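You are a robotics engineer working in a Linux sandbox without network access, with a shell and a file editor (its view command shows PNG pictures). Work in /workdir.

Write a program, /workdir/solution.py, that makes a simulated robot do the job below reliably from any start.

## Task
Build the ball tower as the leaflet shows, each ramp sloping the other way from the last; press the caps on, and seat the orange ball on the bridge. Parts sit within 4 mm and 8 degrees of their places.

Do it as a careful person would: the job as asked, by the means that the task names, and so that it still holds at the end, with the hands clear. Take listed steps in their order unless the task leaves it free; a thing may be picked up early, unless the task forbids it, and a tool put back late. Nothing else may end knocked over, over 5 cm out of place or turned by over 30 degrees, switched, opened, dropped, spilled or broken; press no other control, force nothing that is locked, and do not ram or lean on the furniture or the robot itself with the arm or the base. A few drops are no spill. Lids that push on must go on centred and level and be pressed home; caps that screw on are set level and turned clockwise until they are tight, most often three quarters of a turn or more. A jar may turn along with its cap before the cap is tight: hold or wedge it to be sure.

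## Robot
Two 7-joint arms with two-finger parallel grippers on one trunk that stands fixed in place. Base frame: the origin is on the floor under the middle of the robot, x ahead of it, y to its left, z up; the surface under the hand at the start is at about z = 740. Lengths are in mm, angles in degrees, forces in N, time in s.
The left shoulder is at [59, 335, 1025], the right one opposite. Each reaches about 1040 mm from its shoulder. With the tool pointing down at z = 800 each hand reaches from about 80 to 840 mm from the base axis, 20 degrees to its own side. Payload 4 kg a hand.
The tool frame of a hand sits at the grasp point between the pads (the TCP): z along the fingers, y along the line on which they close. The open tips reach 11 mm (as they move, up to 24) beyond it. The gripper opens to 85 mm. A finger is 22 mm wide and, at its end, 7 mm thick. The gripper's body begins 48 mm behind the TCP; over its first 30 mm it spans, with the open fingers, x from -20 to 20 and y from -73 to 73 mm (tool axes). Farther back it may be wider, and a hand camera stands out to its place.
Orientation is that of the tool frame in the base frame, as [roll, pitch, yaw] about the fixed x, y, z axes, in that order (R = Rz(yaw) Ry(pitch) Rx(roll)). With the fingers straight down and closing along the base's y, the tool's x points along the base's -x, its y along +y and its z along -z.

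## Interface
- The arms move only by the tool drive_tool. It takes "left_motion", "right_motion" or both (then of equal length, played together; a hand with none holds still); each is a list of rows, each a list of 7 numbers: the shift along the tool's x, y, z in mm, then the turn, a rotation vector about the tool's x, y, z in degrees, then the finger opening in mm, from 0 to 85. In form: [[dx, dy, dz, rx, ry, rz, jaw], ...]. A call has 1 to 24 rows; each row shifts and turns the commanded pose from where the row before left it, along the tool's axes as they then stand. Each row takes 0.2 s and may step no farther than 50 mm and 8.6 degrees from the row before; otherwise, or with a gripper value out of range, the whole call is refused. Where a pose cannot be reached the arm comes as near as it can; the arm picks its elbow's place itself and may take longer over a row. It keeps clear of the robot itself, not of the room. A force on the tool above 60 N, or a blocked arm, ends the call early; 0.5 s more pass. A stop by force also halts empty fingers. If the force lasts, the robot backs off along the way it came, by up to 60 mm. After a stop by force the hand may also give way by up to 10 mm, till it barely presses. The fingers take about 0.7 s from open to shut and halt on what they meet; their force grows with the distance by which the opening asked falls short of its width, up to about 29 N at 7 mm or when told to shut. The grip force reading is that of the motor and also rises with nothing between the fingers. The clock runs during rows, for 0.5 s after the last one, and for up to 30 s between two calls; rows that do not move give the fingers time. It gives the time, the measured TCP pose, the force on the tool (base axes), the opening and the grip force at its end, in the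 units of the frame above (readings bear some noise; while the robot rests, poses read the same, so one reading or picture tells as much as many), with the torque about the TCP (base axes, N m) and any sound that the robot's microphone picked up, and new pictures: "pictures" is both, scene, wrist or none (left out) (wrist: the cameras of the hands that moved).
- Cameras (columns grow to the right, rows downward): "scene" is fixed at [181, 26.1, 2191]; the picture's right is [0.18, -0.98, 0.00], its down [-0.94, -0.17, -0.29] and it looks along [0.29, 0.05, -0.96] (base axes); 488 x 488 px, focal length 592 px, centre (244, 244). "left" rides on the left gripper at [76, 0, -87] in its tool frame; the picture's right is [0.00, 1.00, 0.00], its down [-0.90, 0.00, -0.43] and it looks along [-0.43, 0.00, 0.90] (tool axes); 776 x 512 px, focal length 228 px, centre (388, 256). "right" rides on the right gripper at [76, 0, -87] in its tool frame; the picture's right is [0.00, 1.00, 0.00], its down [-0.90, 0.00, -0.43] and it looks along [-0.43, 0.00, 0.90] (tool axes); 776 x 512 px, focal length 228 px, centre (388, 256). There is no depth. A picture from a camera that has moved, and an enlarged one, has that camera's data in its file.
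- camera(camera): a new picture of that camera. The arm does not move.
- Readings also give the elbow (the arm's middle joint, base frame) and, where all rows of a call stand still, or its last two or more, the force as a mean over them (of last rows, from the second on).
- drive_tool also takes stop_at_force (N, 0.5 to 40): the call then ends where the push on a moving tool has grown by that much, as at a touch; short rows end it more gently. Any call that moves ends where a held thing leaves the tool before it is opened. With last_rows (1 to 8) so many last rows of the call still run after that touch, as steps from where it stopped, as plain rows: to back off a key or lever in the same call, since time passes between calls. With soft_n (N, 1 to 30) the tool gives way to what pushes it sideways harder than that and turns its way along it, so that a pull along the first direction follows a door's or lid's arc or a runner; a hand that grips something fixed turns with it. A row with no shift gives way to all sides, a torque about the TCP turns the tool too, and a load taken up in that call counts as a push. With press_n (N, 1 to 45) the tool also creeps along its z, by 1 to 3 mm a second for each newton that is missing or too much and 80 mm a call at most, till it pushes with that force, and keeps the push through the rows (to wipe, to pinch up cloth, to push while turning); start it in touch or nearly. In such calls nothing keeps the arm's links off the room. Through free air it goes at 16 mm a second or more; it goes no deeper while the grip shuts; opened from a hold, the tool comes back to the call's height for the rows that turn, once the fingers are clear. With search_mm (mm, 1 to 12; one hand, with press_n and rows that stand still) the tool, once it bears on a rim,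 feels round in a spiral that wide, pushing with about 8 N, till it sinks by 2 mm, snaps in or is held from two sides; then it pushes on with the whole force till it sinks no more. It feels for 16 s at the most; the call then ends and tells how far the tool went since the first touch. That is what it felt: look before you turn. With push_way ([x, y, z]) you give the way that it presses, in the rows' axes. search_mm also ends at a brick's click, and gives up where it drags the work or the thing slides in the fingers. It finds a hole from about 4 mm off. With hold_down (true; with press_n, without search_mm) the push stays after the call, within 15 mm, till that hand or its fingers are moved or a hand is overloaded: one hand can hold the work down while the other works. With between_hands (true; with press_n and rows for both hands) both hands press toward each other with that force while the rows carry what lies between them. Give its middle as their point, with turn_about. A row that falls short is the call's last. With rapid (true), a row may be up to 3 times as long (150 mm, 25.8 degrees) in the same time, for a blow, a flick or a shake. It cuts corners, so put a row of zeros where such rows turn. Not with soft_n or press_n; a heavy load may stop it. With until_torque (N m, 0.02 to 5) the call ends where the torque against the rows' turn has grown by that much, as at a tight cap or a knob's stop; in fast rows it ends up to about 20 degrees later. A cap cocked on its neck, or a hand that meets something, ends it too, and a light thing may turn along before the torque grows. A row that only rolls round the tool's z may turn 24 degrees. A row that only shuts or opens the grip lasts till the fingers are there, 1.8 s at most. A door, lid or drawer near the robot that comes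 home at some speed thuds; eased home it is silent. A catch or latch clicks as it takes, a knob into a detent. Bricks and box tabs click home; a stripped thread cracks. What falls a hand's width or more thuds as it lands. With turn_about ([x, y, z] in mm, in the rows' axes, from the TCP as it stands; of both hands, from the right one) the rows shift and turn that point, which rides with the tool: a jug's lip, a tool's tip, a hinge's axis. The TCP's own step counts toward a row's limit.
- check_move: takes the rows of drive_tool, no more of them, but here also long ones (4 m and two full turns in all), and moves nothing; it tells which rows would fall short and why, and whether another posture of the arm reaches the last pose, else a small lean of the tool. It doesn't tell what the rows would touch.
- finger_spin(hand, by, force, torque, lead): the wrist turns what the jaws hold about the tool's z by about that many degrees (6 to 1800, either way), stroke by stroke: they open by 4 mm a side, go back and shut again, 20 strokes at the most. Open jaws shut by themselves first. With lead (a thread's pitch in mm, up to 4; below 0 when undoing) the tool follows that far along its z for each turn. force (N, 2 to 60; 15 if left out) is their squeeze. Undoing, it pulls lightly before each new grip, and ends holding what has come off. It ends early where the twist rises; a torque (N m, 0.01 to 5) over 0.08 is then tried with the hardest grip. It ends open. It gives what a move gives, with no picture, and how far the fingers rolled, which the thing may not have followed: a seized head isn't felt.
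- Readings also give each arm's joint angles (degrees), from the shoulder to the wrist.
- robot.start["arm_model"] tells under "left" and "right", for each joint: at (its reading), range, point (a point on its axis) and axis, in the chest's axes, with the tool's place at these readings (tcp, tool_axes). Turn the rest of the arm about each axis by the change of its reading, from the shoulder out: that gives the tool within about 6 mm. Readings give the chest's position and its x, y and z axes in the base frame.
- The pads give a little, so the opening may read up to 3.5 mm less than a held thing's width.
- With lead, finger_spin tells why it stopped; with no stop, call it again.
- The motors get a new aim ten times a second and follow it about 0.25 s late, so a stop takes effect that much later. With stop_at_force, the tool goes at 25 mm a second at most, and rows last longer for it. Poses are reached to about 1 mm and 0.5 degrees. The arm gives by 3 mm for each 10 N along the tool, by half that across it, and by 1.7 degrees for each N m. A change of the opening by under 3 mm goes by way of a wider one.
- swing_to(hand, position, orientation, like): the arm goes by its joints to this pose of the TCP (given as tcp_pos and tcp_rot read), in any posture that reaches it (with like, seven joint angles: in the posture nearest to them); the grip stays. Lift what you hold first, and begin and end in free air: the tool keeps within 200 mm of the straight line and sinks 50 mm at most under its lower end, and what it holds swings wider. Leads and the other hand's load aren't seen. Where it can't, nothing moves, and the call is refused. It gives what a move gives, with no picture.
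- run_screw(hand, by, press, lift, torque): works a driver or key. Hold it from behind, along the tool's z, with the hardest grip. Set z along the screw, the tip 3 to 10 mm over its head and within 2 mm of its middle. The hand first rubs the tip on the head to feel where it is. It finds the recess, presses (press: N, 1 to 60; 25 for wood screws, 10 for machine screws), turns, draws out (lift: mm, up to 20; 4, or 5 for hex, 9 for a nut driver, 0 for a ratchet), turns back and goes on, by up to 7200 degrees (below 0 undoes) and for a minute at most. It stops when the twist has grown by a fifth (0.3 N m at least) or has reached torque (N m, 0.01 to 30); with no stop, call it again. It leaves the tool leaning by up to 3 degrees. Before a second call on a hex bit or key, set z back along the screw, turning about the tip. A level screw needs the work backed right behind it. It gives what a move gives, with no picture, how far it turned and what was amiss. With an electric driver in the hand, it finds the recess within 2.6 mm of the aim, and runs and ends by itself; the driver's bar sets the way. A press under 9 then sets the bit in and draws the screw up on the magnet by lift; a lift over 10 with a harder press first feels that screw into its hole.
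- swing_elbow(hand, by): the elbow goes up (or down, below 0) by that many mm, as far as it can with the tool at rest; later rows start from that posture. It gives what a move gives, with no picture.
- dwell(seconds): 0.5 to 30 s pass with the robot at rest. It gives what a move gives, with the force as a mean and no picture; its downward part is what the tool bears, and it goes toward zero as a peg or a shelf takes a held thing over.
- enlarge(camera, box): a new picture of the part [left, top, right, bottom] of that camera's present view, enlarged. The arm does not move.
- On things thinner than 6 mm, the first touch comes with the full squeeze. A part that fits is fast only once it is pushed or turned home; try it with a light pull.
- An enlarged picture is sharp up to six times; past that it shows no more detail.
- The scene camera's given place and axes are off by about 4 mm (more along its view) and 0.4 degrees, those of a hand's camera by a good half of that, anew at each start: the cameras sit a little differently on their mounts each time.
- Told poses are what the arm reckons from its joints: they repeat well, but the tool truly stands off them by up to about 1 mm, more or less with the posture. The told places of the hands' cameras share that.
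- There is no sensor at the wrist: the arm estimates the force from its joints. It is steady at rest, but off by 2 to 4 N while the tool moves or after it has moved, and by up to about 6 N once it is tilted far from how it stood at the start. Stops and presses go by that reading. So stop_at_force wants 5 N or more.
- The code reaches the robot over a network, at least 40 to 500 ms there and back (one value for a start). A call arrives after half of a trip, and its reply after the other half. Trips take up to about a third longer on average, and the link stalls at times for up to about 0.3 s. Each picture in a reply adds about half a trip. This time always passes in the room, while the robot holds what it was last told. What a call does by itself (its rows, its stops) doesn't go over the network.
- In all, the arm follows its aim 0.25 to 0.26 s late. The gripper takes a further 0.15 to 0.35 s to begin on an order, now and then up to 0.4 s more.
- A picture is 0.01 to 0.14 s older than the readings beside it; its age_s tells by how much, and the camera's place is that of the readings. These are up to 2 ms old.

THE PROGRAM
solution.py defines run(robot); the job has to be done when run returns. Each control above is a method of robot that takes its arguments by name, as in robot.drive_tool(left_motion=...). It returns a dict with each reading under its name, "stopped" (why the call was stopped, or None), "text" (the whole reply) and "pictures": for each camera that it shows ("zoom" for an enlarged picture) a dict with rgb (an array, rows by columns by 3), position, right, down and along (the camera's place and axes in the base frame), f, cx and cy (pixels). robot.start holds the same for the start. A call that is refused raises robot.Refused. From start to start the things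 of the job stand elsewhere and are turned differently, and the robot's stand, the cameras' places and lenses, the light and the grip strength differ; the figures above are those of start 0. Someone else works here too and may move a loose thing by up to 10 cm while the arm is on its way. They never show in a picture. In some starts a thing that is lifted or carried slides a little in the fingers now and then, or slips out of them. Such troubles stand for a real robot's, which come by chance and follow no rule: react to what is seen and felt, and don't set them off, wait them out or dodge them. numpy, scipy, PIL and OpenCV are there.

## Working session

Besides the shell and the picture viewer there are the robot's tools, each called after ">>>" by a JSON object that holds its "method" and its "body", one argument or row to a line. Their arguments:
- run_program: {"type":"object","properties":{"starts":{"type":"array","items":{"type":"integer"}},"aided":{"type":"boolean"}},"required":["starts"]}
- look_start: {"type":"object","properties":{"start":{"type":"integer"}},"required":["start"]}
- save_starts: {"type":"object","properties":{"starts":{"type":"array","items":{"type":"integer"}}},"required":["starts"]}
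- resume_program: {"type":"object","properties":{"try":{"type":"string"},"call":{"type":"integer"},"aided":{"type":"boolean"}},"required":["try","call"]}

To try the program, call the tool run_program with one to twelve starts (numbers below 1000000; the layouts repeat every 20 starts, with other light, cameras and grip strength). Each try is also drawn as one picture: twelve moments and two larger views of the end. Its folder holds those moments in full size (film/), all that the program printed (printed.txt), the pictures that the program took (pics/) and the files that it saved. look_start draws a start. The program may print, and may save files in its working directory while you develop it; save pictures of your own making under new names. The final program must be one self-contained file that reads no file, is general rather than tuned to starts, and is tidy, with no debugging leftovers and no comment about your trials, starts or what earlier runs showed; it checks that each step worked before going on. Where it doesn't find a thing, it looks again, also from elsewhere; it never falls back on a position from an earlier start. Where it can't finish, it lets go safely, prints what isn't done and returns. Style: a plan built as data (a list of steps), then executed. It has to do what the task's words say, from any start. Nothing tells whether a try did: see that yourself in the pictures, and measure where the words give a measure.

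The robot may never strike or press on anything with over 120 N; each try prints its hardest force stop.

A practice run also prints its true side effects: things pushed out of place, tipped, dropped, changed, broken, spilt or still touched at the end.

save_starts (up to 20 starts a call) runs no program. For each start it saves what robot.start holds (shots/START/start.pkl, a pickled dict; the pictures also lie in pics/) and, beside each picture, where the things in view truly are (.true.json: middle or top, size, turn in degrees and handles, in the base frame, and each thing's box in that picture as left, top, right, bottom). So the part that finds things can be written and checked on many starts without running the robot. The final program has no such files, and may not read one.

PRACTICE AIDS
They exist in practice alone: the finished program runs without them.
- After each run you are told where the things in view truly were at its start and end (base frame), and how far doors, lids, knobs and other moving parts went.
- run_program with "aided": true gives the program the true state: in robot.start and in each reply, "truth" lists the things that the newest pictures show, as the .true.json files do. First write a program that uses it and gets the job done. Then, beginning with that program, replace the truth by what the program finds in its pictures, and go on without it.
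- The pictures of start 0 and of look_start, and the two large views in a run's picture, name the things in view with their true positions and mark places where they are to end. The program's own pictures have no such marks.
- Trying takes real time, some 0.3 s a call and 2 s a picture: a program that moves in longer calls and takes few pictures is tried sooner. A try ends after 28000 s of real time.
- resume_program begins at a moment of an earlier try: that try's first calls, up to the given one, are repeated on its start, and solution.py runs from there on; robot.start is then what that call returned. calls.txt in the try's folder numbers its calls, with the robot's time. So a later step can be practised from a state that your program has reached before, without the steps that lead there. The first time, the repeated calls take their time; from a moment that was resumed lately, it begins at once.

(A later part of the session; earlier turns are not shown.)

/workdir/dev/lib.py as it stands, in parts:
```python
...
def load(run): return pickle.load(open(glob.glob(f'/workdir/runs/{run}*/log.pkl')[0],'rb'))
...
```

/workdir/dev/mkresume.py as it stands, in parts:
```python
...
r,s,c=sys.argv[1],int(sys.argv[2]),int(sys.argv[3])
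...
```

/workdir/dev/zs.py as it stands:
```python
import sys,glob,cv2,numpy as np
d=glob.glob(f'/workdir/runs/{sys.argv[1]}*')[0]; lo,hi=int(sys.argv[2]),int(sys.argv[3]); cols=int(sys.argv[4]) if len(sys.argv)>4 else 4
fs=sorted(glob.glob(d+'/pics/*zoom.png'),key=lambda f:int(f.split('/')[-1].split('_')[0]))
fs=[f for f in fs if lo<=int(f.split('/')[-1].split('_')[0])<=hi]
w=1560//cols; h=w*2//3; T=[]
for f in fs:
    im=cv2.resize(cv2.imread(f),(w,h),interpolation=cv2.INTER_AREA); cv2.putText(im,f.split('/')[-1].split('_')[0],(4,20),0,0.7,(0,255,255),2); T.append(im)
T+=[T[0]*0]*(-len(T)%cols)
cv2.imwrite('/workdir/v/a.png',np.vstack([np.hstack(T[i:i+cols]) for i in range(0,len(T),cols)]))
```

View /workdir/v/a.png

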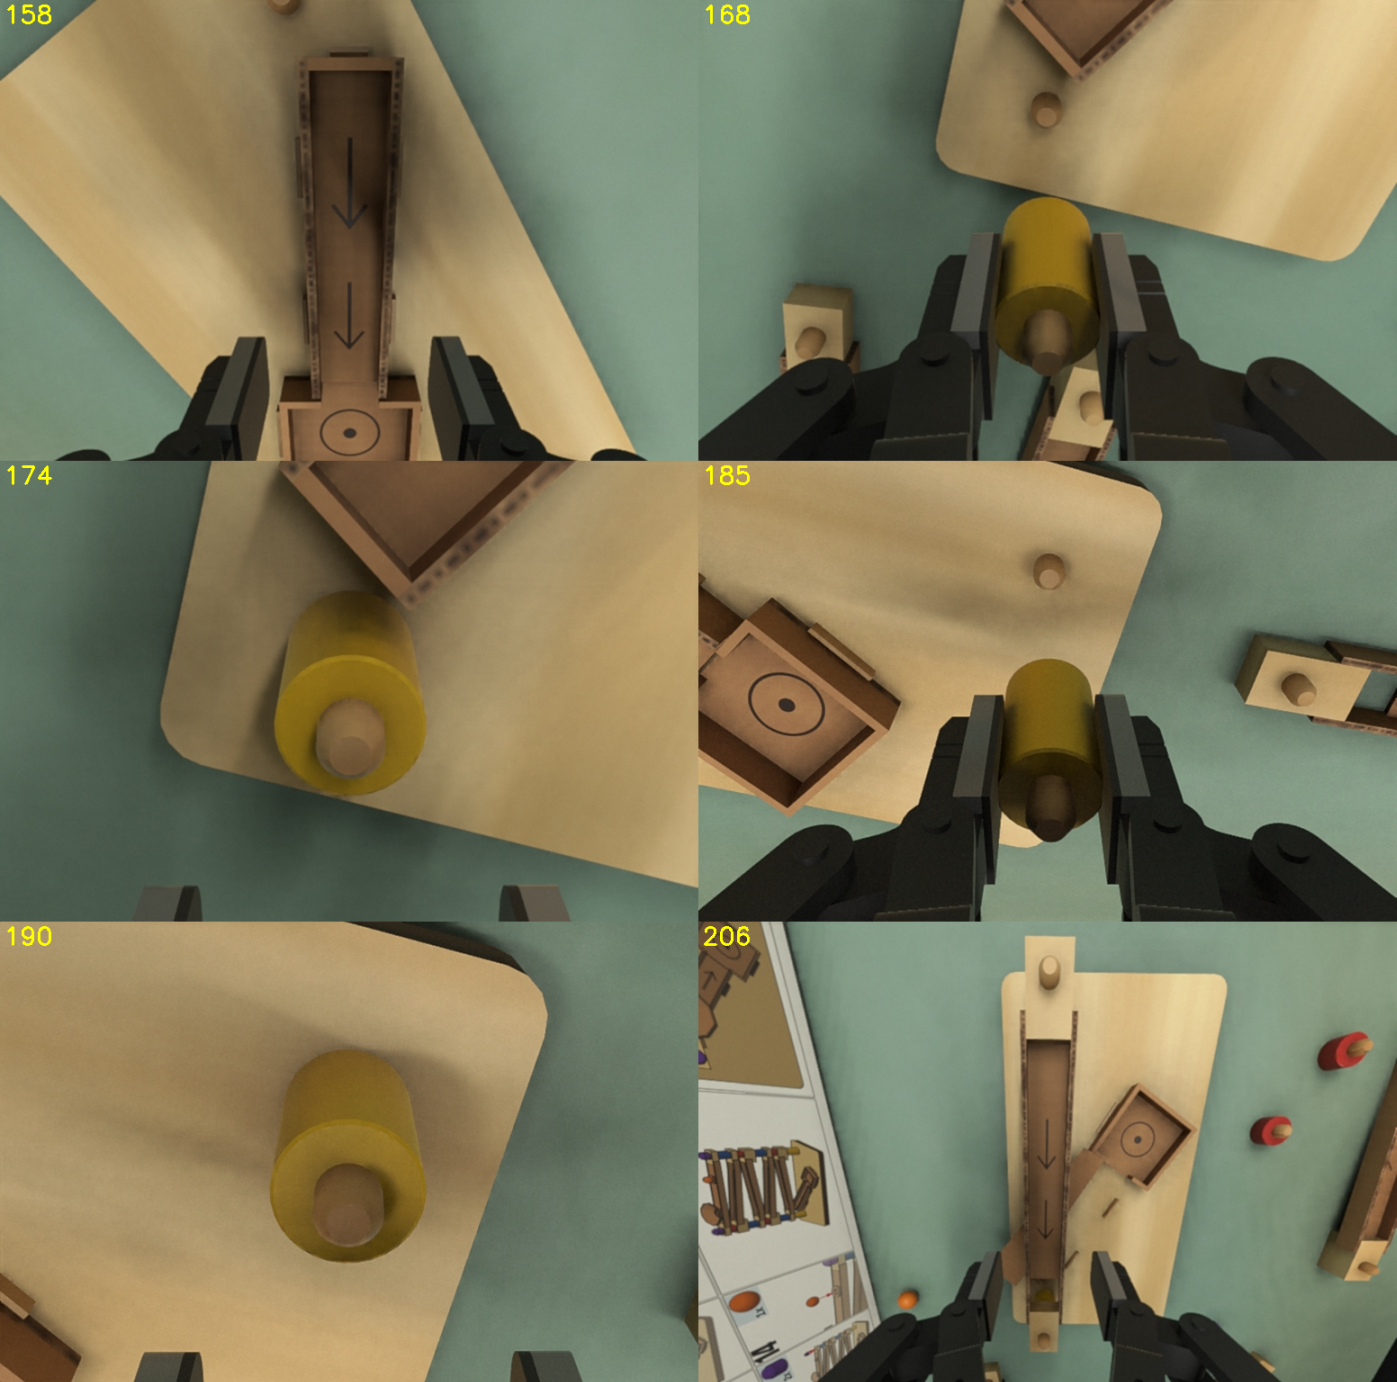

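```bash
cd /workdir && python3 - <<'E'
import cv2,numpy as np,json
d='runs/038_start61200/pics/'
T=[]
for n in (193,201):
    im=cv2.imread(f'{d}{n}_zoom.png'); im=cv2.resize(im,(776,512)); cv2.putText(im,str(n),(4,25),0,0.9,(0,255,255),2); T.append(im)
cv2.imwrite('v/a.png',np.hstack(T))
for n in (161,168,174,177,185,190,193,201,206):
    j=json.load(open(f'{d}{n}_zoom.json')); print(n,{k:(np.round(v,2).tolist() if not isinstance(v,str) else v) for k,v in j.items() if k in('position','along','right','time_s','time')})
E
sed -n 160,185p runs/038_start61200/calls.txt | tr '\n' ';'; sed -n 76,140p src/70_plan.py; sed -n 60,202p src/60_arm.py
```

```text
161 {'position': [464.3, -79.9, 915.2], 'right': [-0.87, -0.5, -0.01], 'along': [-0.21, 0.38, -0.9]}
168 {'position': [616.2, 176.7, 927.9], 'right': [-0.96, -0.26, -0.0], 'along': [-0.11, 0.42, -0.9]}
174 {'position': [616.2, 176.1, 934.2], 'right': [-0.96, -0.26, -0.01], 'along': [-0.11, 0.42, -0.9]}
177 {'position': [784.6, -202.1, 915.5], 'right': [0.25, -0.97, -0.0], 'along': [-0.42, -0.11, -0.9]}
185 {'position': [656.1, 13.9, 929.3], 'right': [0.26, -0.97, 0.0], 'along': [-0.42, -0.11, -0.9]}
190 {'position': [657.7, 12.5, 934.3], 'right': [0.25, -0.97, 0.0], 'along': [-0.41, -0.11, -0.9]}
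193 {'position': [552.9, 393.5, 907.3], 'right': [-1.0, -0.02, 0.0], 'along': [-0.01, 0.43, -0.9]}
201 {'position': [562.8, 33.7, 943.9], 'right': [-1.0, -0.0, -0.01], 'along': [0.0, 0.43, -0.9]}
206 {'position': [601.9, 68.3, 980.5], 'right': [-1.0, -0.01, -0.0], 'along': [-0.0, 0.34, -0.94]}
160 487.4 s drive_tool;161 491.1 s drive_tool;162 491.4 s enlarge;163 493.2 s drive_tool;164 496.3 s drive_tool;165 497.8 s drive_tool;166 499.0 s drive_tool;167 500.7 s drive_tool;168 503.6 s drive_tool;169 504.0 s enlarge;170 508.9 s drive_tool;171 510.4 s drive_tool;172 511.6 s drive_tool;173 513.5 s drive_tool;174 513.9 s enlarge;175 525.5 s drive_tool;176 525.9 s enlarge;177 528.0 s drive_tool;178 531.0 s drive_tool;179 532.7 s drive_tool;180 534.0 s drive_tool;181 535.7 s drive_tool;182 540.9 s drive_tool;183 541.3 s enlarge;184 545.5 s drive_tool;185 547.0 s drive_tool;def pulled_in(arm, tool):
    """The pose, drawn level toward the shoulder as far as the arm's reach asks."""
    way = apply(tool, WRIST) - arm.shoulder
    excess = max(1 - np.sqrt(max(700 ** 2 - way[2] ** 2, 1)) / norm(way[:2]), 0)
    return shift(*-excess * way[:2]) @ tool


def drawn_back(arm, tool):
    way = (apply(tool, WRIST) - arm.shoulder)[:2]
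    return shift(*way * (min(410 / norm(way), 1) - 1)) @ tool


def route(arm, start, joints, goal, obstacles, opening, load=None, room=18.0):
    """The lowest clear path between two poses with the joint angles at its end, or None."""
    def gaps(tool, links=None):
        return obstacles.gaps(*robot_balls(tool, [apply(tool, WRIST)] * 3 if links is None else links, opening, load))

    def is_clear(tool, links=None):
        """Near the route's ends, as much room as they have will do."""
        wanted = [at_end - 1 + 0.1 * max(norm(tool[:3, 3] - end[:3, 3]) - 60, 0) for end, at_end in ends]
        return np.all(gaps(tool, links) >= np.minimum(*wanted).clip(max=room))

    def path_through(stops, long_way=False):
        legs = list(zip(stops, stops[1:]))
        turning = np.argmax([norm(a[:3, :3] - b[:3, :3]).sum() for a, b in legs])
        return [tool for index, (a, b) in enumerate(legs) if not np.allclose(a, b)
                for tool in between(a, b, long_way=long_way and index == turning) + [b]] or stops[-1:]

    def way_up(tool, z):
        """Straight up, or first back along the fingers or toward the shoulder where that is tight."""
        ways = [[tool, first, pulled_in(arm, raised(first, max(z - first[2, 3], 0)))]
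                for first in (tool, tool @ shift(z=-100), drawn_back(arm, tool))]
        return next((way for way in ways if all(map(is_clear, path_through(way)))), ways[0])

    def low_carries():
        """Ways that keep a load just over the loose parts until it nears its goal."""
        lifted = raised(start, max(TABLE + 70 - apply(start, load.skin)[:, 2].min(), 0))
        way = lifted[:3, 3] - goal[:3, 3]
        for share in np.array([130, 190, 250]) / max(norm(way[:2]), 1):
            if way[2] < -40 and share < 0.85:
                near = shift(*share * way[:2]) @ goal
                yield [start, lifted, raised(near, way[2]), near, goal]

    def choices():
        yield from low_carries() if load else ()
        yield [start, goal]
        for z in np.arange(min(max(start[2, 3], goal[2, 3]), 1180), 1190, 40):
            up, down = way_up(start, z), way_up(goal, z)[::-1]
            yield up + down
            yield up + [drawn_back(arm, up[-1]), drawn_back(arm, down[0])] + down

    ends = [(start, gaps(start, arm.links(joints))), (goal, gaps(goal))]
    for path in (path_through(stops, long_way) for stops in choices() for long_way in (False, True)):
        postures = arm.postures(joints, path)
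        if postures and all(is_clear(tool, links) for tool, (_, links) in zip(path, postures)):
            return path, postures[-1][0]
    return None



        self.tool = pose(value("tcp_pos"), Rotation.from_euler("xyz", value("tcp_rot"), degrees=True).as_matrix())
        self.joints = value("joint angles")
        self.force = value("contact_force")
        self.width = float(value("grip_width"))
        self.snaps += ("snap" in reply["text"]) - ("pop" in reply["text"])

    @property
    def is_holding(self):
        return self.jaw == 0 and self.width > 6

    @property
    def is_wound_up(self):
        return np.abs(self.joints - EASY_POSTURE).max() > 75

    @property
    def is_wrist_flipped(self):
        return self.joints[5] < 0

    def chain(self, joints):
        """The tool's pose and the joints' pivots and axes at these joint angles."""
        turns = Rotation.from_rotvec(self.axes * (joints - self.rest)[:, None], degrees=True).as_matrix()
        rotation, offset = np.eye(3), np.zeros(3)
        pivots, axes = np.empty((7, 3)), np.empty((7, 3))
        for i in range(7):
            pivots[i] = rotation @ self.pivots[i] + offset
            axes[i] = rotation @ self.axes[i]
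            rotation = rotation @ turns[i]
            offset = pivots[i] - rotation @ self.pivots[i]
        return pose(offset, rotation) @ self.rest_tool, pivots, axes

    def links(self, joints):
        """Shoulder, elbow and wrist at these joint angles."""
        return self.chain(joints)[1][1::2]

    def elbow_up(self, tool):
        """Shoulder, elbow and wrist for a tool pose with the elbow at its highest, or None out of easy reach."""
        wrist = apply(tool, WRIST)
        span = norm(wrist - self.shoulder)
        if not 310 < span < 725 or wrist[0] < 200:
            return None
        way = (wrist - self.shoulder) / span
        lift = UP - way[2] * way
        along = (span ** 2 + UPPER_ARM ** 2 - FOREARM ** 2) / (2 * span)
        return np.array([self.shoulder, self.shoulder + along * way
                         + np.sqrt(UPPER_ARM ** 2 - along ** 2) * lift / norm(lift), wrist])

    def postures(self, joints, path):
        """The joint angles and the shoulder, elbow and wrist along a path, or None if it is out of reach."""
        result = []
        lowest, highest = np.minimum(self.limits[:, 0], joints - 0.5), np.maximum(self.limits[:, 1], joints + 0.5)
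        tool, pivots, axes = self.chain(joints)
        for goal in path:
            for _ in range(5):
                error = np.r_[(goal[:3, 3] - tool[:3, 3]) / 300,
                              Rotation.from_matrix(goal[:3, :3] @ tool[:3, :3].T).as_rotvec()]
                if norm(error) < 0.006:
                    break
                jacobian = np.vstack([np.cross(axes, tool[:3, 3] - pivots).T / 300, axes.T])
                joints = joints + np.degrees(
                    jacobian.T @ np.linalg.solve(jacobian @ jacobian.T + 1e-3 * np.eye(6), error))
                tool, pivots, axes = self.chain(joints)
            else:
                return None
            if np.any(joints < lowest) or np.any(joints > highest):
                return None
            result.append((joints, pivots[1::2]))
        return result

    def drive(self, path, **options):
        """Follows a path and tells why it stopped early, if it did."""
        for first in range(0, len(path), 24):
            poses = [self.aim] + path[first:first + 24]
            rows = [[*map(float, step_of(inverse(a) @ b)), self.jaw] for a, b in zip(poses, poses[1:])]
            reply = self.robot.drive_tool(**{f"{self.hand}_motion": rows}, **options)
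            self.read(reply)
            if reply["stopped"] or "out of reach" in reply["text"]:
                fine = [p for a, b in zip(poses, poses[1:]) for p in between(a, b, 0.25)]
                self.aim = min(fine, key=lambda p: norm(step_of(inverse(p) @ self.tool)))
                if norm(step_of(inverse(self.aim) @ self.tool)) > 2.0:
                    self.aim = self.tool.copy()
                return reply["stopped"] or "out of reach"
            self.aim = poses[-1]
        return None

    def move(self, path):
        """Follows a path through free air."""
        stopped = self.drive(path + path[-1:])
        if stopped:
            raise Trouble(f"the {self.hand} arm stopped: {stopped}")
        lag = step_of(inverse(self.aim) @ self.tool)
        self.aim = self.aim @ nudge(lag * (1.0 if norm(lag) > 2.5 else 0.1))

    def path_through(self, stops, stride):
        return [tool for a, b in zip([self.aim, *stops], stops) for tool in between(a, b, stride)]

    def go(self, *stops):
        self.move(self.path_through(stops, 20))

    def feel(self, *stops, force):
        """Goes slowly through some poses and tells whether something stopped the hand."""
        return self.drive(self.path_through(stops, 5), stop_at_force=force) is not None

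    def press(self, force):
        """Pushes straight down with a force for a second."""
        self.drive([self.aim] * 5, press_n=force, push_way=[float(share) for share in -self.aim[2, :3]])
        self.aim = self.tool.copy()

    def grip(self, jaw):
        self.jaw = float(min(jaw, 85))
        self.drive([self.aim])
        self.drive([self.aim] * 2)

    def raise_elbow(self):
        highest = self.elbow_up(self.tool)
        sag = 0 if highest is None else highest[1, 2] - self.links(self.joints)[1, 2]
        if sag > 15:
            self.read(self.robot.swing_elbow(hand=self.hand, by=float(sag + 10)))

    def swing(self, goal):
        """Goes to a pose in free air by the joints, and so comes into an easy posture."""
        trace('swing', self.hand, self.joints)
        angles = Rotation.from_matrix(goal[:3, :3]).as_euler("xyz", degrees=True)
        self.read(self.robot.swing_to(hand=self.hand, position=goal[:3, 3].tolist(), orientation=angles.tolist(),
                                      like=EASY_POSTURE.tolist()))
        self.aim = self.tool.copy()
        trace('swung', self.hand, self.joints)

    def box_around(self, points, margin):
        """The part of the camera's view that holds some points and a margin of pixels."""
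        local = apply(inverse(self.tool @ self.mount), points)
        whole = self.first_picture
        pixels = whole.centre + whole.focal * local[:, :2] / local[:, 2:].clip(20)
        low, high = (pixels.min(0) - margin).clip(0, (700, 380)), (pixels.max(0) + margin).clip(60, (776, 400))
        size = whole.size * np.max(((high - low) / whole.size).clip(0.2, 0.8))
        corner = ((low + high - size) / 2).clip(0, whole.size - size)
        return np.r_[corner, corner + size]

    def look(self, box):
        reply = self.robot.enlarge(camera=self.hand, box=[int(round(edge)) for edge in box])
        return Picture(reply["pictures"]["zoom"], self.mount, self.width, self.table_tint)
```

View /workdir/v/a.png

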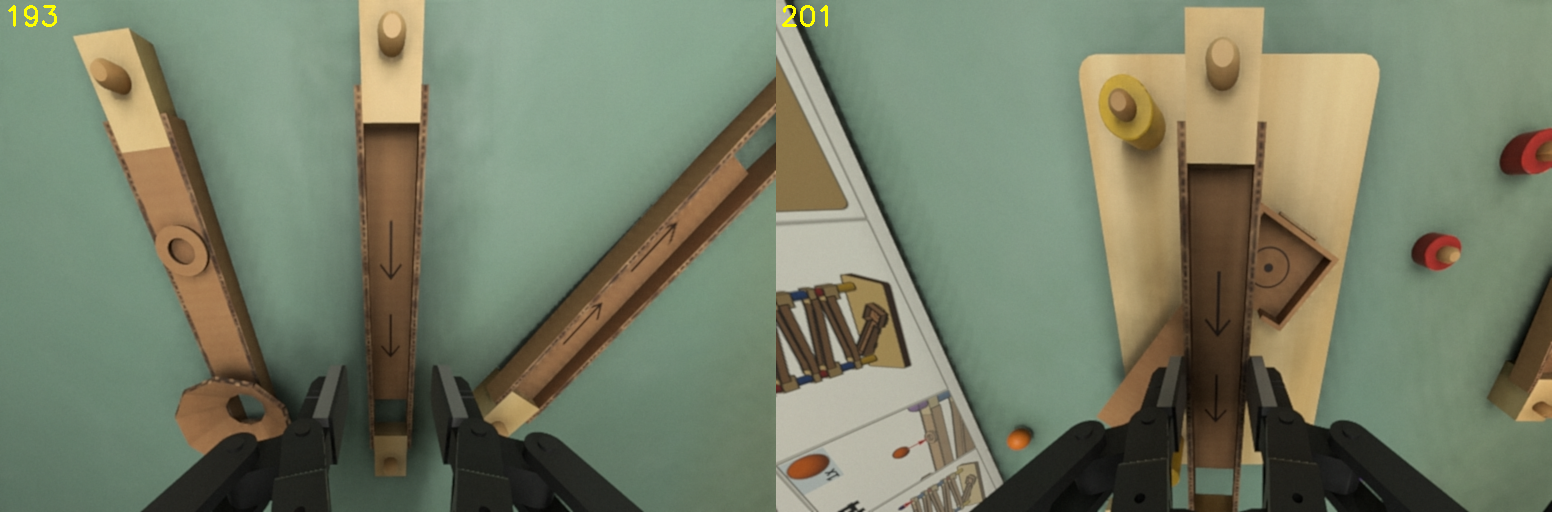

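```bash
cd /workdir && python3 - <<'E'
import glob
d='runs/038_start61200'
calls=[l.split() for l in open(d+'/calls.txt')]
en=[(int(c[0]),c[1]) for c in calls if c[3]=='enlarge']
ps=sorted(int(f.split('/')[-1].split('_')[0]) for f in glob.glob(d+'/pics/*zoom.png'))
print(len(en),len(ps)); print([(p,e) for p,e in zip(ps,en) if 140<p<225])
E
sed -n 150,190p runs/038_start61200/calls.txt | tr '\n' ';'; cat dev/mkresume.py; cat mk.sh fin.sh; cat src/75_grasp.py
```

```text
90 90
[(142, (115, '370.1')), (145, (118, '380.5')), (153, (125, '395.4')), (158, (130, '405.2')), (161, (132, '419.4')), (168, (139, '433.4')), (174, (144, '442.9')), (177, (147, '454.5')), (185, (154, '467.2')), (190, (159, '476.9')), (193, (162, '491.4')), (201, (169, '504.0')), (206, (174, '513.9')), (209, (176, '525.9')), (216, (183, '541.3')), (221, (188, '550.5'))]
150 461.0 s drive_tool;151 462.3 s drive_tool;152 463.9 s drive_tool;153 466.9 s drive_tool;154 467.2 s enlarge;155 471.9 s drive_tool;156 473.3 s drive_tool;157 474.6 s drive_tool;158 476.5 s drive_tool;159 476.9 s enlarge;160 487.4 s drive_tool;161 491.1 s drive_tool;162 491.4 s enlarge;163 493.2 s drive_tool;164 496.3 s drive_tool;165 497.8 s drive_tool;166 499.0 s drive_tool;167 500.7 s drive_tool;168 503.6 s drive_tool;169 504.0 s enlarge;170 508.9 s drive_tool;171 510.4 s drive_tool;172 511.6 s drive_tool;173 513.5 s drive_tool;174 513.9 s enlarge;175 525.5 s drive_tool;176 525.9 s enlarge;177 528.0 s drive_tool;178 531.0 s drive_tool;179 532.7 s drive_tool;180 534.0 s drive_tool;181 535.7 s drive_tool;182 540.9 s drive_tool;183 541.3 s enlarge;184 545.5 s drive_tool;185 547.0 s drive_tool;186 548.3 s drive_tool;187 550.2 s drive_tool;188 550.5 s enlarge;189 566.5 s drive_tool;190 570.8 s drive_tool;# python3 dev/mkresume.py RUN start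 dumpcall : solution.py that takes up the state of a recognise or overview dump
import sys,pickle,base64,zlib,glob
r,s,c=sys.argv[1],int(sys.argv[2]),int(sys.argv[3])
D=pickle.load(open(f'/workdir/runs/{r}_start{s}/d{c:03d}.pkl','rb')); S=D[1]
st=pickle.load(open(f'/workdir/shots/{s}/start.pkl','rb')); st['pictures'].pop('scene',None)
blob=base64.b64encode(zlib.compress(pickle.dumps((S,st,D[0][0]['tint0'])))).decode()
src=''.join(open(f).read() for f in sorted(glob.glob('/workdir/src/*.py')))+open('/workdir/dev/trace.py').read()
src+=f'''

import base64, zlib
_S, _ST, _ = pickle.loads(zlib.decompress(base64.b64decode({blob!r})))
_init = Builder.__init__
def _init2(self, robot):
    now, robot.start = robot.start, _ST
    _init(self, robot)
    K = {{k.name: k for k in [*KIT, BASE, LEAFLET]}}; P = lambda x: Part(K[x[0]], x[1])
    self.room.leaflet = P(_S['leaflet']); self.base = P(_S['base']); self.loose = [P(x) for x in _S['loose']]; self.done = [PLAN[i] for i in _S['done']]
    now = robot.dwell(seconds=0.5)
    for a, (aim, j, m) in zip(self.arms, _S['arms']): a.read(now); a.aim = a.tool.copy(); a.mount = m
    self.calibrated = True
    for a in self.arms: self.park(a)
    self.room.find_near_edge(sum((self.overview(a, 580) for a in self.arms), []))
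    self.get_ready(1)
Builder.__init__ = _init2
'''
open('/workdir/solution.py','w').write(src)
cd /workdir; cat src/*.py dev/trace.py > solution.py
cd /workdir; cat src/*.py | grep -v -E '^\s*(for [a-z]+ in [a-z_]+: )?trace\(' > solution.py
# ---------------------------------------------------------------- choosing a grasp

TILTS = (0, 15, 30, 45, -15)
LIFT = 50.0


@dataclass
class Station:
    """A pose of the tool at a part or a seat, and how the open fingers get there."""
    cost: float
    tool: np.ndarray
    opening: float
    slanted: bool


@dataclass
class Move:
    """How an arm takes a part and how it sets it down."""
    cost: float
    arm: Arm
    part: Part
    width: float
    start: Station
    end: Station

    def __post_init__(self):
        self.grasp = inverse(self.part.pose) @ self.start.tool  # the tool's pose in the part's frame
        self.goal = self.end.tool @ inverse(self.grasp)         # the part's pose as it is let go

    @property
    def tool(self):
        return self.part.pose @ self.grasp

    @property
    def above(self):
        return above(self.tool, self.start.slanted)


def pinch(width, floor, tilt):
    """The tool's pose for pinching an upright line, with the fingertips' lowest corner at a height."""
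    sine, cosine = np.sin(np.radians(tilt)), np.cos(np.radians(tilt))
    corner, tip = np.copysign(11, tilt), fingertip(width)
    ahead = corner * (cosine - max(1 - abs(tilt) / 45, 0)) - tip * sine
    return aimed((ahead, 0, floor + corner * sine + tip * cosine), 0, tilt)


def upright_grasps(kind, holds, width, tilts, extra=0):
    """Each way to hold a standing part: its cost, the width, and the poses that differ only by a turn."""
    for (rank, (way, x, floor)), tilt in itertools.product(enumerate(holds), tilts):
        cost, tool = extra + rank + abs(tilt) / 15 + (tilt < 0), pinch(width, floor, tilt)
        if kind.round:
            yield cost, width, [turn("z", yaw) @ shift(x) @ tool for yaw in range(0, 360, 15)]
        else:
            yield from ((cost, width, [turn("z", way) @ upright(x, 0, 0, yaw) @ tool]) for yaw in (0, 180))


def fallen_grasps(part):
    """Like upright_grasps, for a part that lies on its side or on its head."""
    def level(height, yaw=0):
        return inverse(part.pose) @ upright(*apply(part.pose, height * UP), part.heading + yaw)

    def round_holds():
        body, low, lying = 2 * kind.bulk[0][2], 2.5 - kind.width / 2, abs(lean_of(part.pose) - 90) < 25
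        yield 0, kind.width, level(body / 2 - 2), low, TILTS
        yield 0, kind.width, level(18 if lying else 8), low, (50, 40, -40)
        if lying:
            yield 2, kind.height, level(kind.height / 2, 90), -5, TILTS
        if lying and kind is not CAP:
            yield 3, body, level(body / 2, 90), 6, TILTS

    def wooden_holds():
        xs, bottoms, tops = np.transpose(kind.waist)
        slope, sine = np.degrees(np.arctan(np.ptp(bottoms + tops) / 2 / np.ptp(xs))), part.pose[2, 1]
        for (rank, x), depth in itertools.product(enumerate(dict.fromkeys(hold[1] for hold in kind.holds)), (10, 6)):
            bottom, top = np.interp(x, xs, bottoms), np.interp(x, xs, tops)
            frame, cost = shift(x, 0, (bottom + top) / 2) @ turn("y", -slope), rank + 2 * (depth < 10)
            if abs(sine) > 0.5:
                yield cost, top - bottom, frame @ turn("x", -np.copysign(90, sine)), kind.width / 2 - depth, TILTS
            elif part.pose[2, 2] < 0:
                yield cost, kind.width, frame @ turn("x", 180), (top - bottom) / 2 - depth, TILTS
        if abs(sine) < 0.9:
            yield 8, kind.width + 3, level(np.mean(tops + bottoms) / 2), -5, TILTS

    kind = part.kind
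    for cost, width, frame, floor, tilts in round_holds() if kind.round else wooden_holds():
        for yaw, tilt in itertools.product((0, 180), tilts):
            yield cost + abs(tilt) / 30 + (tilt < 0), width, [frame @ turn("z", yaw) @ pinch(width, floor, tilt)]


def grasps_of(part, for_tower):
    """A part that only goes to the open table may also be held by an end block or by the pads' edge."""
    kind = part.kind
    yield from fallen_grasps(part) if part.fallen else upright_grasps(kind, kind.holds, kind.width, TILTS)
    if not part.fallen and not for_tower:
        if kind in (RAMP, BRIDGE):
            yield from upright_grasps(kind, [(0, x, 4) for x in (-119, 119)], 23, (*TILTS, -30, -45), 10)
        elif kind.round:
            yield from upright_grasps(kind, [(0, x, kind.holds[0][2]) for x in (-7, 7)], kind.width, (0, 15, -15), 2)


def overlook(tool, height=LIFT):
    """A pose above and behind a grasp, from which the camera sees what the fingers would hold."""
    yaw, pitch, _ = bearing_of(tool)
    return shift(*apply(turn("z", yaw), (-20 + 0.6 * min(pitch, 0), 0, height))) @ tool


def above(tool, slanted):
    """Where the way to a grasp begins: straight over it, or behind it to get under an overhang."""
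    return overlook(tool) if slanted else raised(tool, LIFT)


def seat_view(arm, tool, kind, height):
    """A pose near a seat from which the camera sees both the part in the fingers and its seat."""
    if kind.round:
        return overlook(tool, height)
    aside = tool[:2, 1] * np.sign(tool[:3, 1] @ (arm.shoulder - tool[:3, 3]))
    return shift(*38 * aside, height) @ tool


def strain(arm, tool):
    """How awkward a pose of the tool is for an arm; infinite out of its easy reach."""
    links = arm.elbow_up(tool)
    if links is None or tool[2, 2] > -0.5:
        return np.inf
    shoulder, elbow, wrist = links
    bend = np.degrees(np.arccos(np.clip(tool[:3, 2] @ (wrist - elbow) / FOREARM, -1, 1)))
    twist = wrap(bearing_of(tool)[0] - np.degrees(np.arctan2(*(wrist - shoulder)[1::-1])))
    excess = np.array([(norm(wrist - shoulder) - 650) / 45, (35 - bend) / 12, (bend - 92) / 10, abs(twist) / 110])
    return float(np.sum(excess.clip(0) ** 2))


def station(arm, tool, width, obstacles, slanted):
    """How the open fingers best come to a pose, or None."""
    if strain(arm, tool) > 6:
        return None
    stops = [tool, above(tool, slanted), overlook(tool)]
    cost = max(strain(arm, at) for at in stops)
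    hand = -1 if cost > 6 else np.min([obstacles.gaps(*arm_balls(at, arm.elbow_up(at))) for at in stops])
    if hand < 3:
        return None
    way = stops + [shift(*share * (stops[1] - tool)[:3, 3]) @ tool for share in (0.25, 0.5, 0.75)]
    choices = []
    for opening in np.rint(width + np.array([16, 9, 5])):
        gaps = obstacles.gaps(np.vstack([placed_balls(at, finger_skin(opening)) for at in way]),
                              placed_balls(tool, finger_skin(round(width + 5))))
        if gaps.min() > -1:
            choices.append((np.sum((6 - gaps).clip(0) ** 2 / 9 + 4 * (1.5 - gaps).clip(0)), opening))
        if np.sort(gaps)[1] > 6:
            break
    if not choices:
        return None
    tightness, opening = min(choices)
    return Station(cost + tightness + (max(15 - hand, 0) / 6) ** 2 + slanted, tool, opening, slanted)


def best_stations(arm, tools, width, obstacles, may_slant=False):
    stations = [station(arm, tool, width, obstacles, slanted) for tool in tools for slanted in {False, may_slant}]
    return sorted(filter(None, stations), key=lambda station: station.cost)[:4]


def holds_within_reach(arm, parts, obstacles, for_tower=False):
    """Each way of holding that an arm can use on one of some standing parts of a kind, or on one fallen part."""
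    for cost, width, grasps in grasps_of(parts[0], for_tower):
        starts = [(part, start) for part in parts
                  for start in best_stations(arm, [part.pose @ grasp for grasp in grasps], width, obstacles, part.astray)]
        if starts:
            yield cost, width, grasps[0], starts


def moves(arm, parts, seat, obstacles):
    """The ways for an arm to bring one of some parts to a seat."""
    for cost, width, hold, starts in holds_within_reach(arm, parts, obstacles, seat[2, 3] > TABLE + 18):
        drop = max(TABLE + 2 - apply(seat @ hold, finger_skin(round(width + 6))[:, :3])[:, 2].min(), 0)
        yaws = range(0, 360, 15) if parts[0].kind.round and lean_of(seat) < 30 else [0]
        tools = [upright(*seat[:3, 3] + drop * UP, yaw) @ shift(*-seat[:3, 3]) @ seat @ hold for yaw in yaws]
        for (part, start), end in itertools.product(starts, best_stations(arm, tools, width, obstacles)):
            way = norm(step_of(inverse(start.tool) @ end.tool)[3:])
            yield Move(cost + start.cost + end.cost + drop + way / 200, arm, part, width, start, end)
```

```bash
cd /workdir && cat > solution.py <<'E'
def run(robot):
    s = robot.start
    print(s["left_tcp_pos"], s["left_tcp_rot"], s["left_grip_width"], s["left_contact_force"], s["left_torque"])
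    robot.camera(camera="left")
    robot.camera(camera="scene")
E
```

```text
(no output)
```

>>> {"method": "resume_program", "body": {
  "try": "038_start61200",
  "call": 167,
  "aided": true
}}

```text
start 61200: the program ran to its end; ended at 502 s after 2 calls; force stops 0; side effects: tower ramp is still touched; picture: runs/039_start61200/film.png
truly, at the start (base frame, mm): tower base middle [557.0, 115.0, 755.0], turned -90.0 degrees; run-out middle [684.0, 91.0, 754.0], turned -98.0 degrees; catch pad middle [418.0, 192.0, 749.0], turned -82.0 degrees; yellow pillar middle [435.0, -31.0, 764.0], turned -87.0 degrees; yellow pillar middle [730.0, -214.0, 764.0], turned 157.0 degrees; tower ramp middle [418.0, 427.0, 759.0], turned 56.0 degrees; blue pillar middle [713.0, -360.0, 760.0], turned 102.0 degrees; red pillar middle [376.0, 11.0, 753.0], turned 123.0 degrees; tower ramp middle [507.0, -184.0, 759.0], turned -88.0 degrees; blue pillar middle [664.0, -141.0, 760.0], turned 32.0 degrees; red pillar middle [825.0, -244.0, 753.0], turned -25.0 degrees; tower ramp middle [550.0, 455.0, 759.0], turned -89.0 degrees; blue pillar middle [755.0, -130.0, 760.0], turned 99.0 degrees; red pillar middle [399.0, -156.0, 753.0], turned 159.0 degrees; tower ramp middle [588.0, -215.0, 759.0], turned -86.0 degrees; blue pillar middle [681.0, -217.0, 760.0], turned -69.0 degrees
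truly, at the end (base frame, mm): tower base middle [557.0, 115.0, 755.0], turned -90.0 degrees; run-out middle [577.0, 154.0, 774.0], turned 58.0 degrees; catch pad middle [530.0, 77.0, 769.0], turned -122.0 degrees; yellow pillar middle [602.0, 230.0, 784.0], turned -102.0 degrees; yellow pillar middle [602.0, 0.0, 784.0], turned 156.0 degrees; tower ramp middle [418.0, 427.0, 759.0], turned 56.0 degrees; blue pillar middle [713.0, -360.0, 760.0], turned 102.0 degrees; red pillar middle [376.0, 11.0, 753.0], turned 123.0 degrees; tower ramp middle [310.0, 70.0, 759.0], turned 90.0 degrees; blue pillar middle [664.0, -141.0, 760.0], turned 32.0 degrees; tower ramp middle [551.0, 454.0, 801.0], turned -89.0 degrees; red pillar middle [399.0, -156.0, 753.0], turned 159.0 degrees; tower ramp middle [588.0, -215.0, 759.0], turned -86.0 degrees; blue pillar middle [681.0, -217.0, 760.0], turned -69.0 degrees; red pillar middle [415.0, 69.0, 753.0], turned -10.0 degrees; funnel bridge middle [652.0, 465.0, 756.0], turned -83.0 degrees
[550.8, 450.0, 818.3] [179.9, 0.0, -88.7] 29.3 [-1.0, 0.0, -0.1] [-0.07, -0.11, 0.13]
```

>>> {"method": "resume_program", "body": {
  "try": "038_start61200",
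  "call": 168,
  "aided": true
}}

```text
start 61200: the program ran to its end; ended at 505 s after 2 calls; force stops 0; side effects: tower ramp is still touched; picture: runs/040_start61200/film.png
truly, at the start (base frame, mm): tower base middle [557.0, 115.0, 755.0], turned -90.0 degrees; run-out middle [684.0, 91.0, 754.0], turned -98.0 degrees; catch pad middle [418.0, 192.0, 749.0], turned -82.0 degrees; yellow pillar middle [435.0, -31.0, 764.0], turned -87.0 degrees; yellow pillar middle [730.0, -214.0, 764.0], turned 157.0 degrees; tower ramp middle [418.0, 427.0, 759.0], turned 56.0 degrees; blue pillar middle [713.0, -360.0, 760.0], turned 102.0 degrees; red pillar middle [376.0, 11.0, 753.0], turned 123.0 degrees; tower ramp middle [507.0, -184.0, 759.0], turned -88.0 degrees; blue pillar middle [664.0, -141.0, 760.0], turned 32.0 degrees; red pillar middle [825.0, -244.0, 753.0], turned -25.0 degrees; tower ramp middle [550.0, 455.0, 759.0], turned -89.0 degrees; blue pillar middle [755.0, -130.0, 760.0], turned 99.0 degrees; red pillar middle [399.0, -156.0, 753.0], turned 159.0 degrees; tower ramp middle [588.0, -215.0, 759.0], turned -86.0 degrees; blue pillar middle [681.0, -217.0, 760.0], turned -69.0 degrees
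truly, at the end (base frame, mm): tower base middle [557.0, 115.0, 755.0], turned -90.0 degrees; run-out middle [603.0, 136.0, 777.0], turned 58.0 degrees; catch pad middle [530.0, 76.0, 769.0], turned -123.0 degrees; yellow pillar middle [602.0, 230.0, 784.0], turned -102.0 degrees; yellow pillar middle [603.0, 0.0, 784.0], turned 156.0 degrees; tower ramp middle [418.0, 427.0, 759.0], turned 56.0 degrees; blue pillar middle [713.0, -360.0, 760.0], turned 102.0 degrees; red pillar middle [376.0, 11.0, 753.0], turned 123.0 degrees; tower ramp middle [310.0, 70.0, 759.0], turned 90.0 degrees; blue pillar middle [664.0, -141.0, 760.0], turned 32.0 degrees; tower ramp middle [564.0, 114.0, 838.0], turned -91.0 degrees; red pillar middle [399.0, -156.0, 753.0], turned 159.0 degrees; tower ramp middle [588.0, -215.0, 759.0], turned -86.0 degrees; blue pillar middle [681.0, -217.0, 760.0], turned -69.0 degrees; red pillar middle [415.0, 69.0, 753.0], turned -10.0 degrees; funnel bridge middle [652.0, 465.0, 756.0], turned -83.0 degrees
[563.0, 108.8, 856.3] [-179.8, -0.2, -90.0] 29.3 [-0.6, 0.7, -0.4] [-0.1, -0.14, 0.09]
```

```bash
cd /workdir && cp /tmp/solution_final2.py solution.py; python3 dev/zs.py 038_start79210 400 999 6; ls runs/038_start79210/pics | tail -3
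```

```text
625_zoom.png
627_zoom.json
627_zoom.png
```

```bash
cd /workdir && ls runs/039_start61200/pics runs/040_start61200/pics | tail -22; python3 - <<'E'
import json,glob,cv2,numpy as np
T=[]
for r in ('039','040'):
    d=f'runs/{r}_start61200'
    l=sorted(glob.glob(d+'/pics/*left.png'))[-1]; s=sorted(glob.glob(d+'/pics/*scene.png'))[-1]
    sc=cv2.imread(s); T.append(np.hstack([cv2.imread(l),cv2.resize(sc[100:340,60:420],(768,512),interpolation=cv2.INTER_CUBIC)]))
cv2.imwrite('v/a.png',np.vstack(T))
E
```

```text
runs/039_start61200/pics:
201_left.json
201_left.png
202_scene.json
202_scene.png

runs/040_start61200/pics:
203_left.json
203_left.png
204_scene.json
204_scene.png
```

View /workdir/v/a.png

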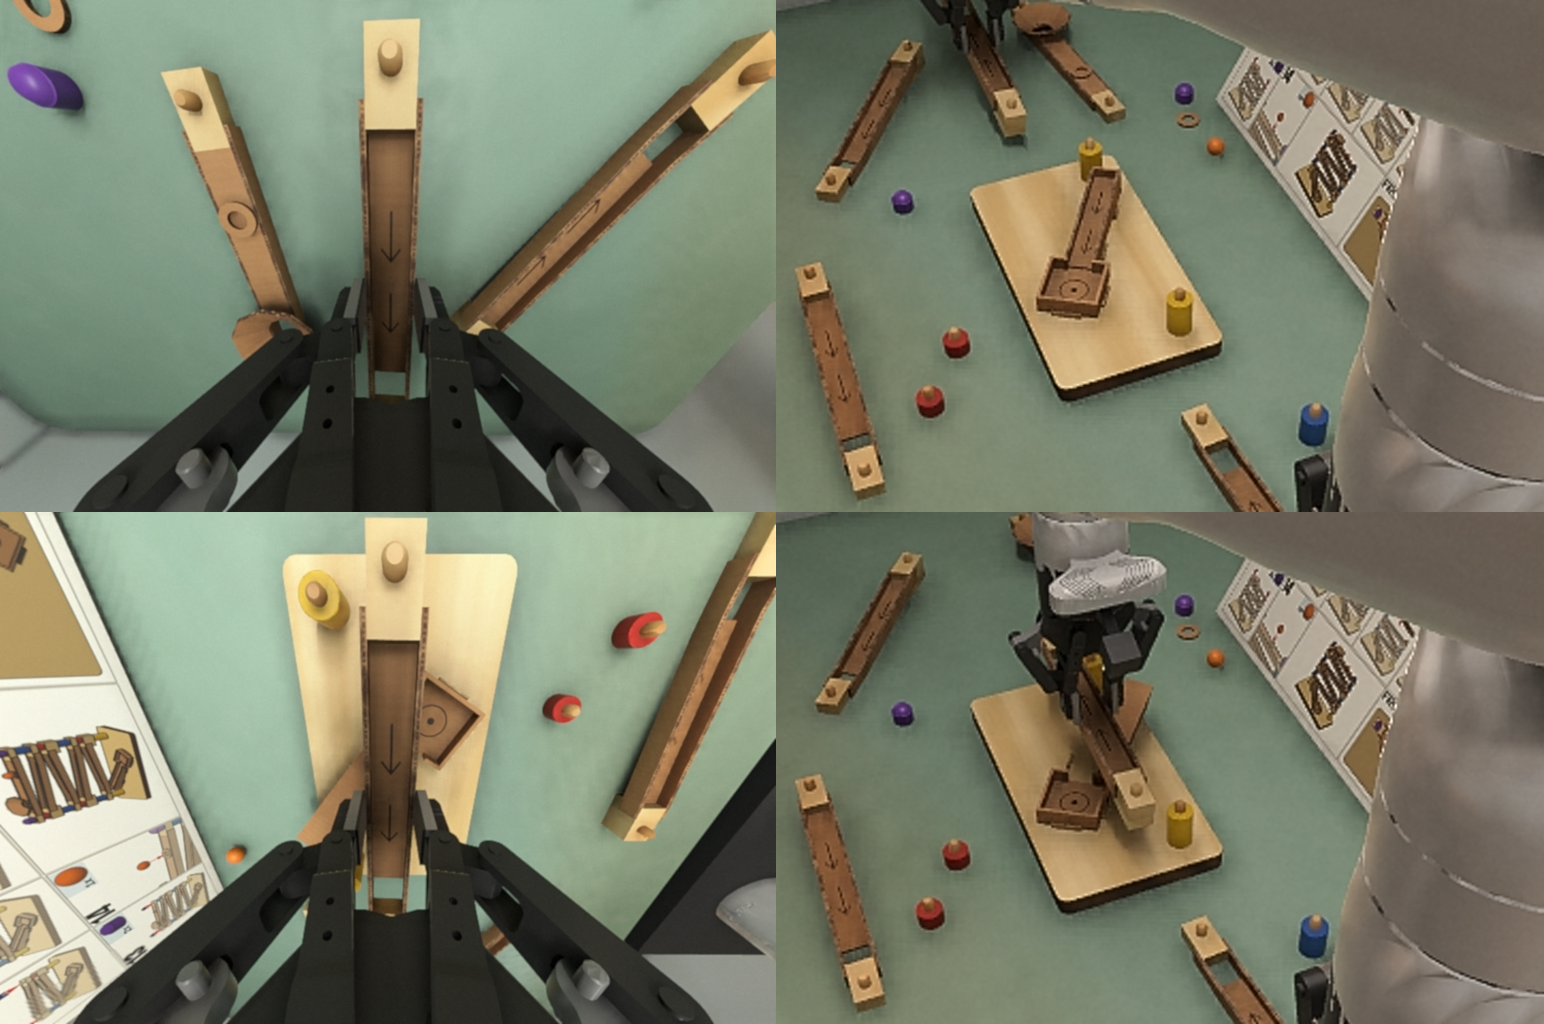

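```bash
cd /workdir && python3 - <<'E'
import glob
d='runs/038_start79210'
calls=[l.split() for l in open(d+'/calls.txt')]
en=[(int(c[0]),c[1]) for c in calls if c[3]=='enlarge']
ps=sorted(int(f.split('/')[-1].split('_')[0]) for f in glob.glob(d+'/pics/*zoom.png'))
print([(p,e[0]) for p,e in zip(ps,en) if p>390])
E
python3 dev/zs.py 038_start79210 405 560 6
```

```text
[(391, 350), (395, 353), (402, 360), (407, 365), (410, 368), (418, 375), (423, 380), (426, 383), (433, 390), (438, 395), (442, 398), (449, 405), (458, 414), (461, 417), (470, 425), (479, 434), (481, 436), (494, 449), (496, 451), (498, 453), (502, 456), (504, 458), (506, 460), (509, 463), (522, 476), (524, 478), (526, 480), (529, 483), (531, 485), (534, 487), (536, 489), (538, 491), (540, 493), (543, 496), (545, 498), (547, 500), (550, 503), (552, 505), (554, 507), (561, 513), (563, 515), (565, 517), (568, 520), (570, 522), (572, 524), (578, 530), (580, 532), (582, 534), (585, 537), (587, 539), (589, 541), (592, 544), (594, 546), (597, 548), (600, 551), (602, 553), (604, 555), (606, 557), (608, 559), (610, 561), (616, 567), (618, 569), (620, 571), (623, 574), (625, 576), (627, 578)]
```

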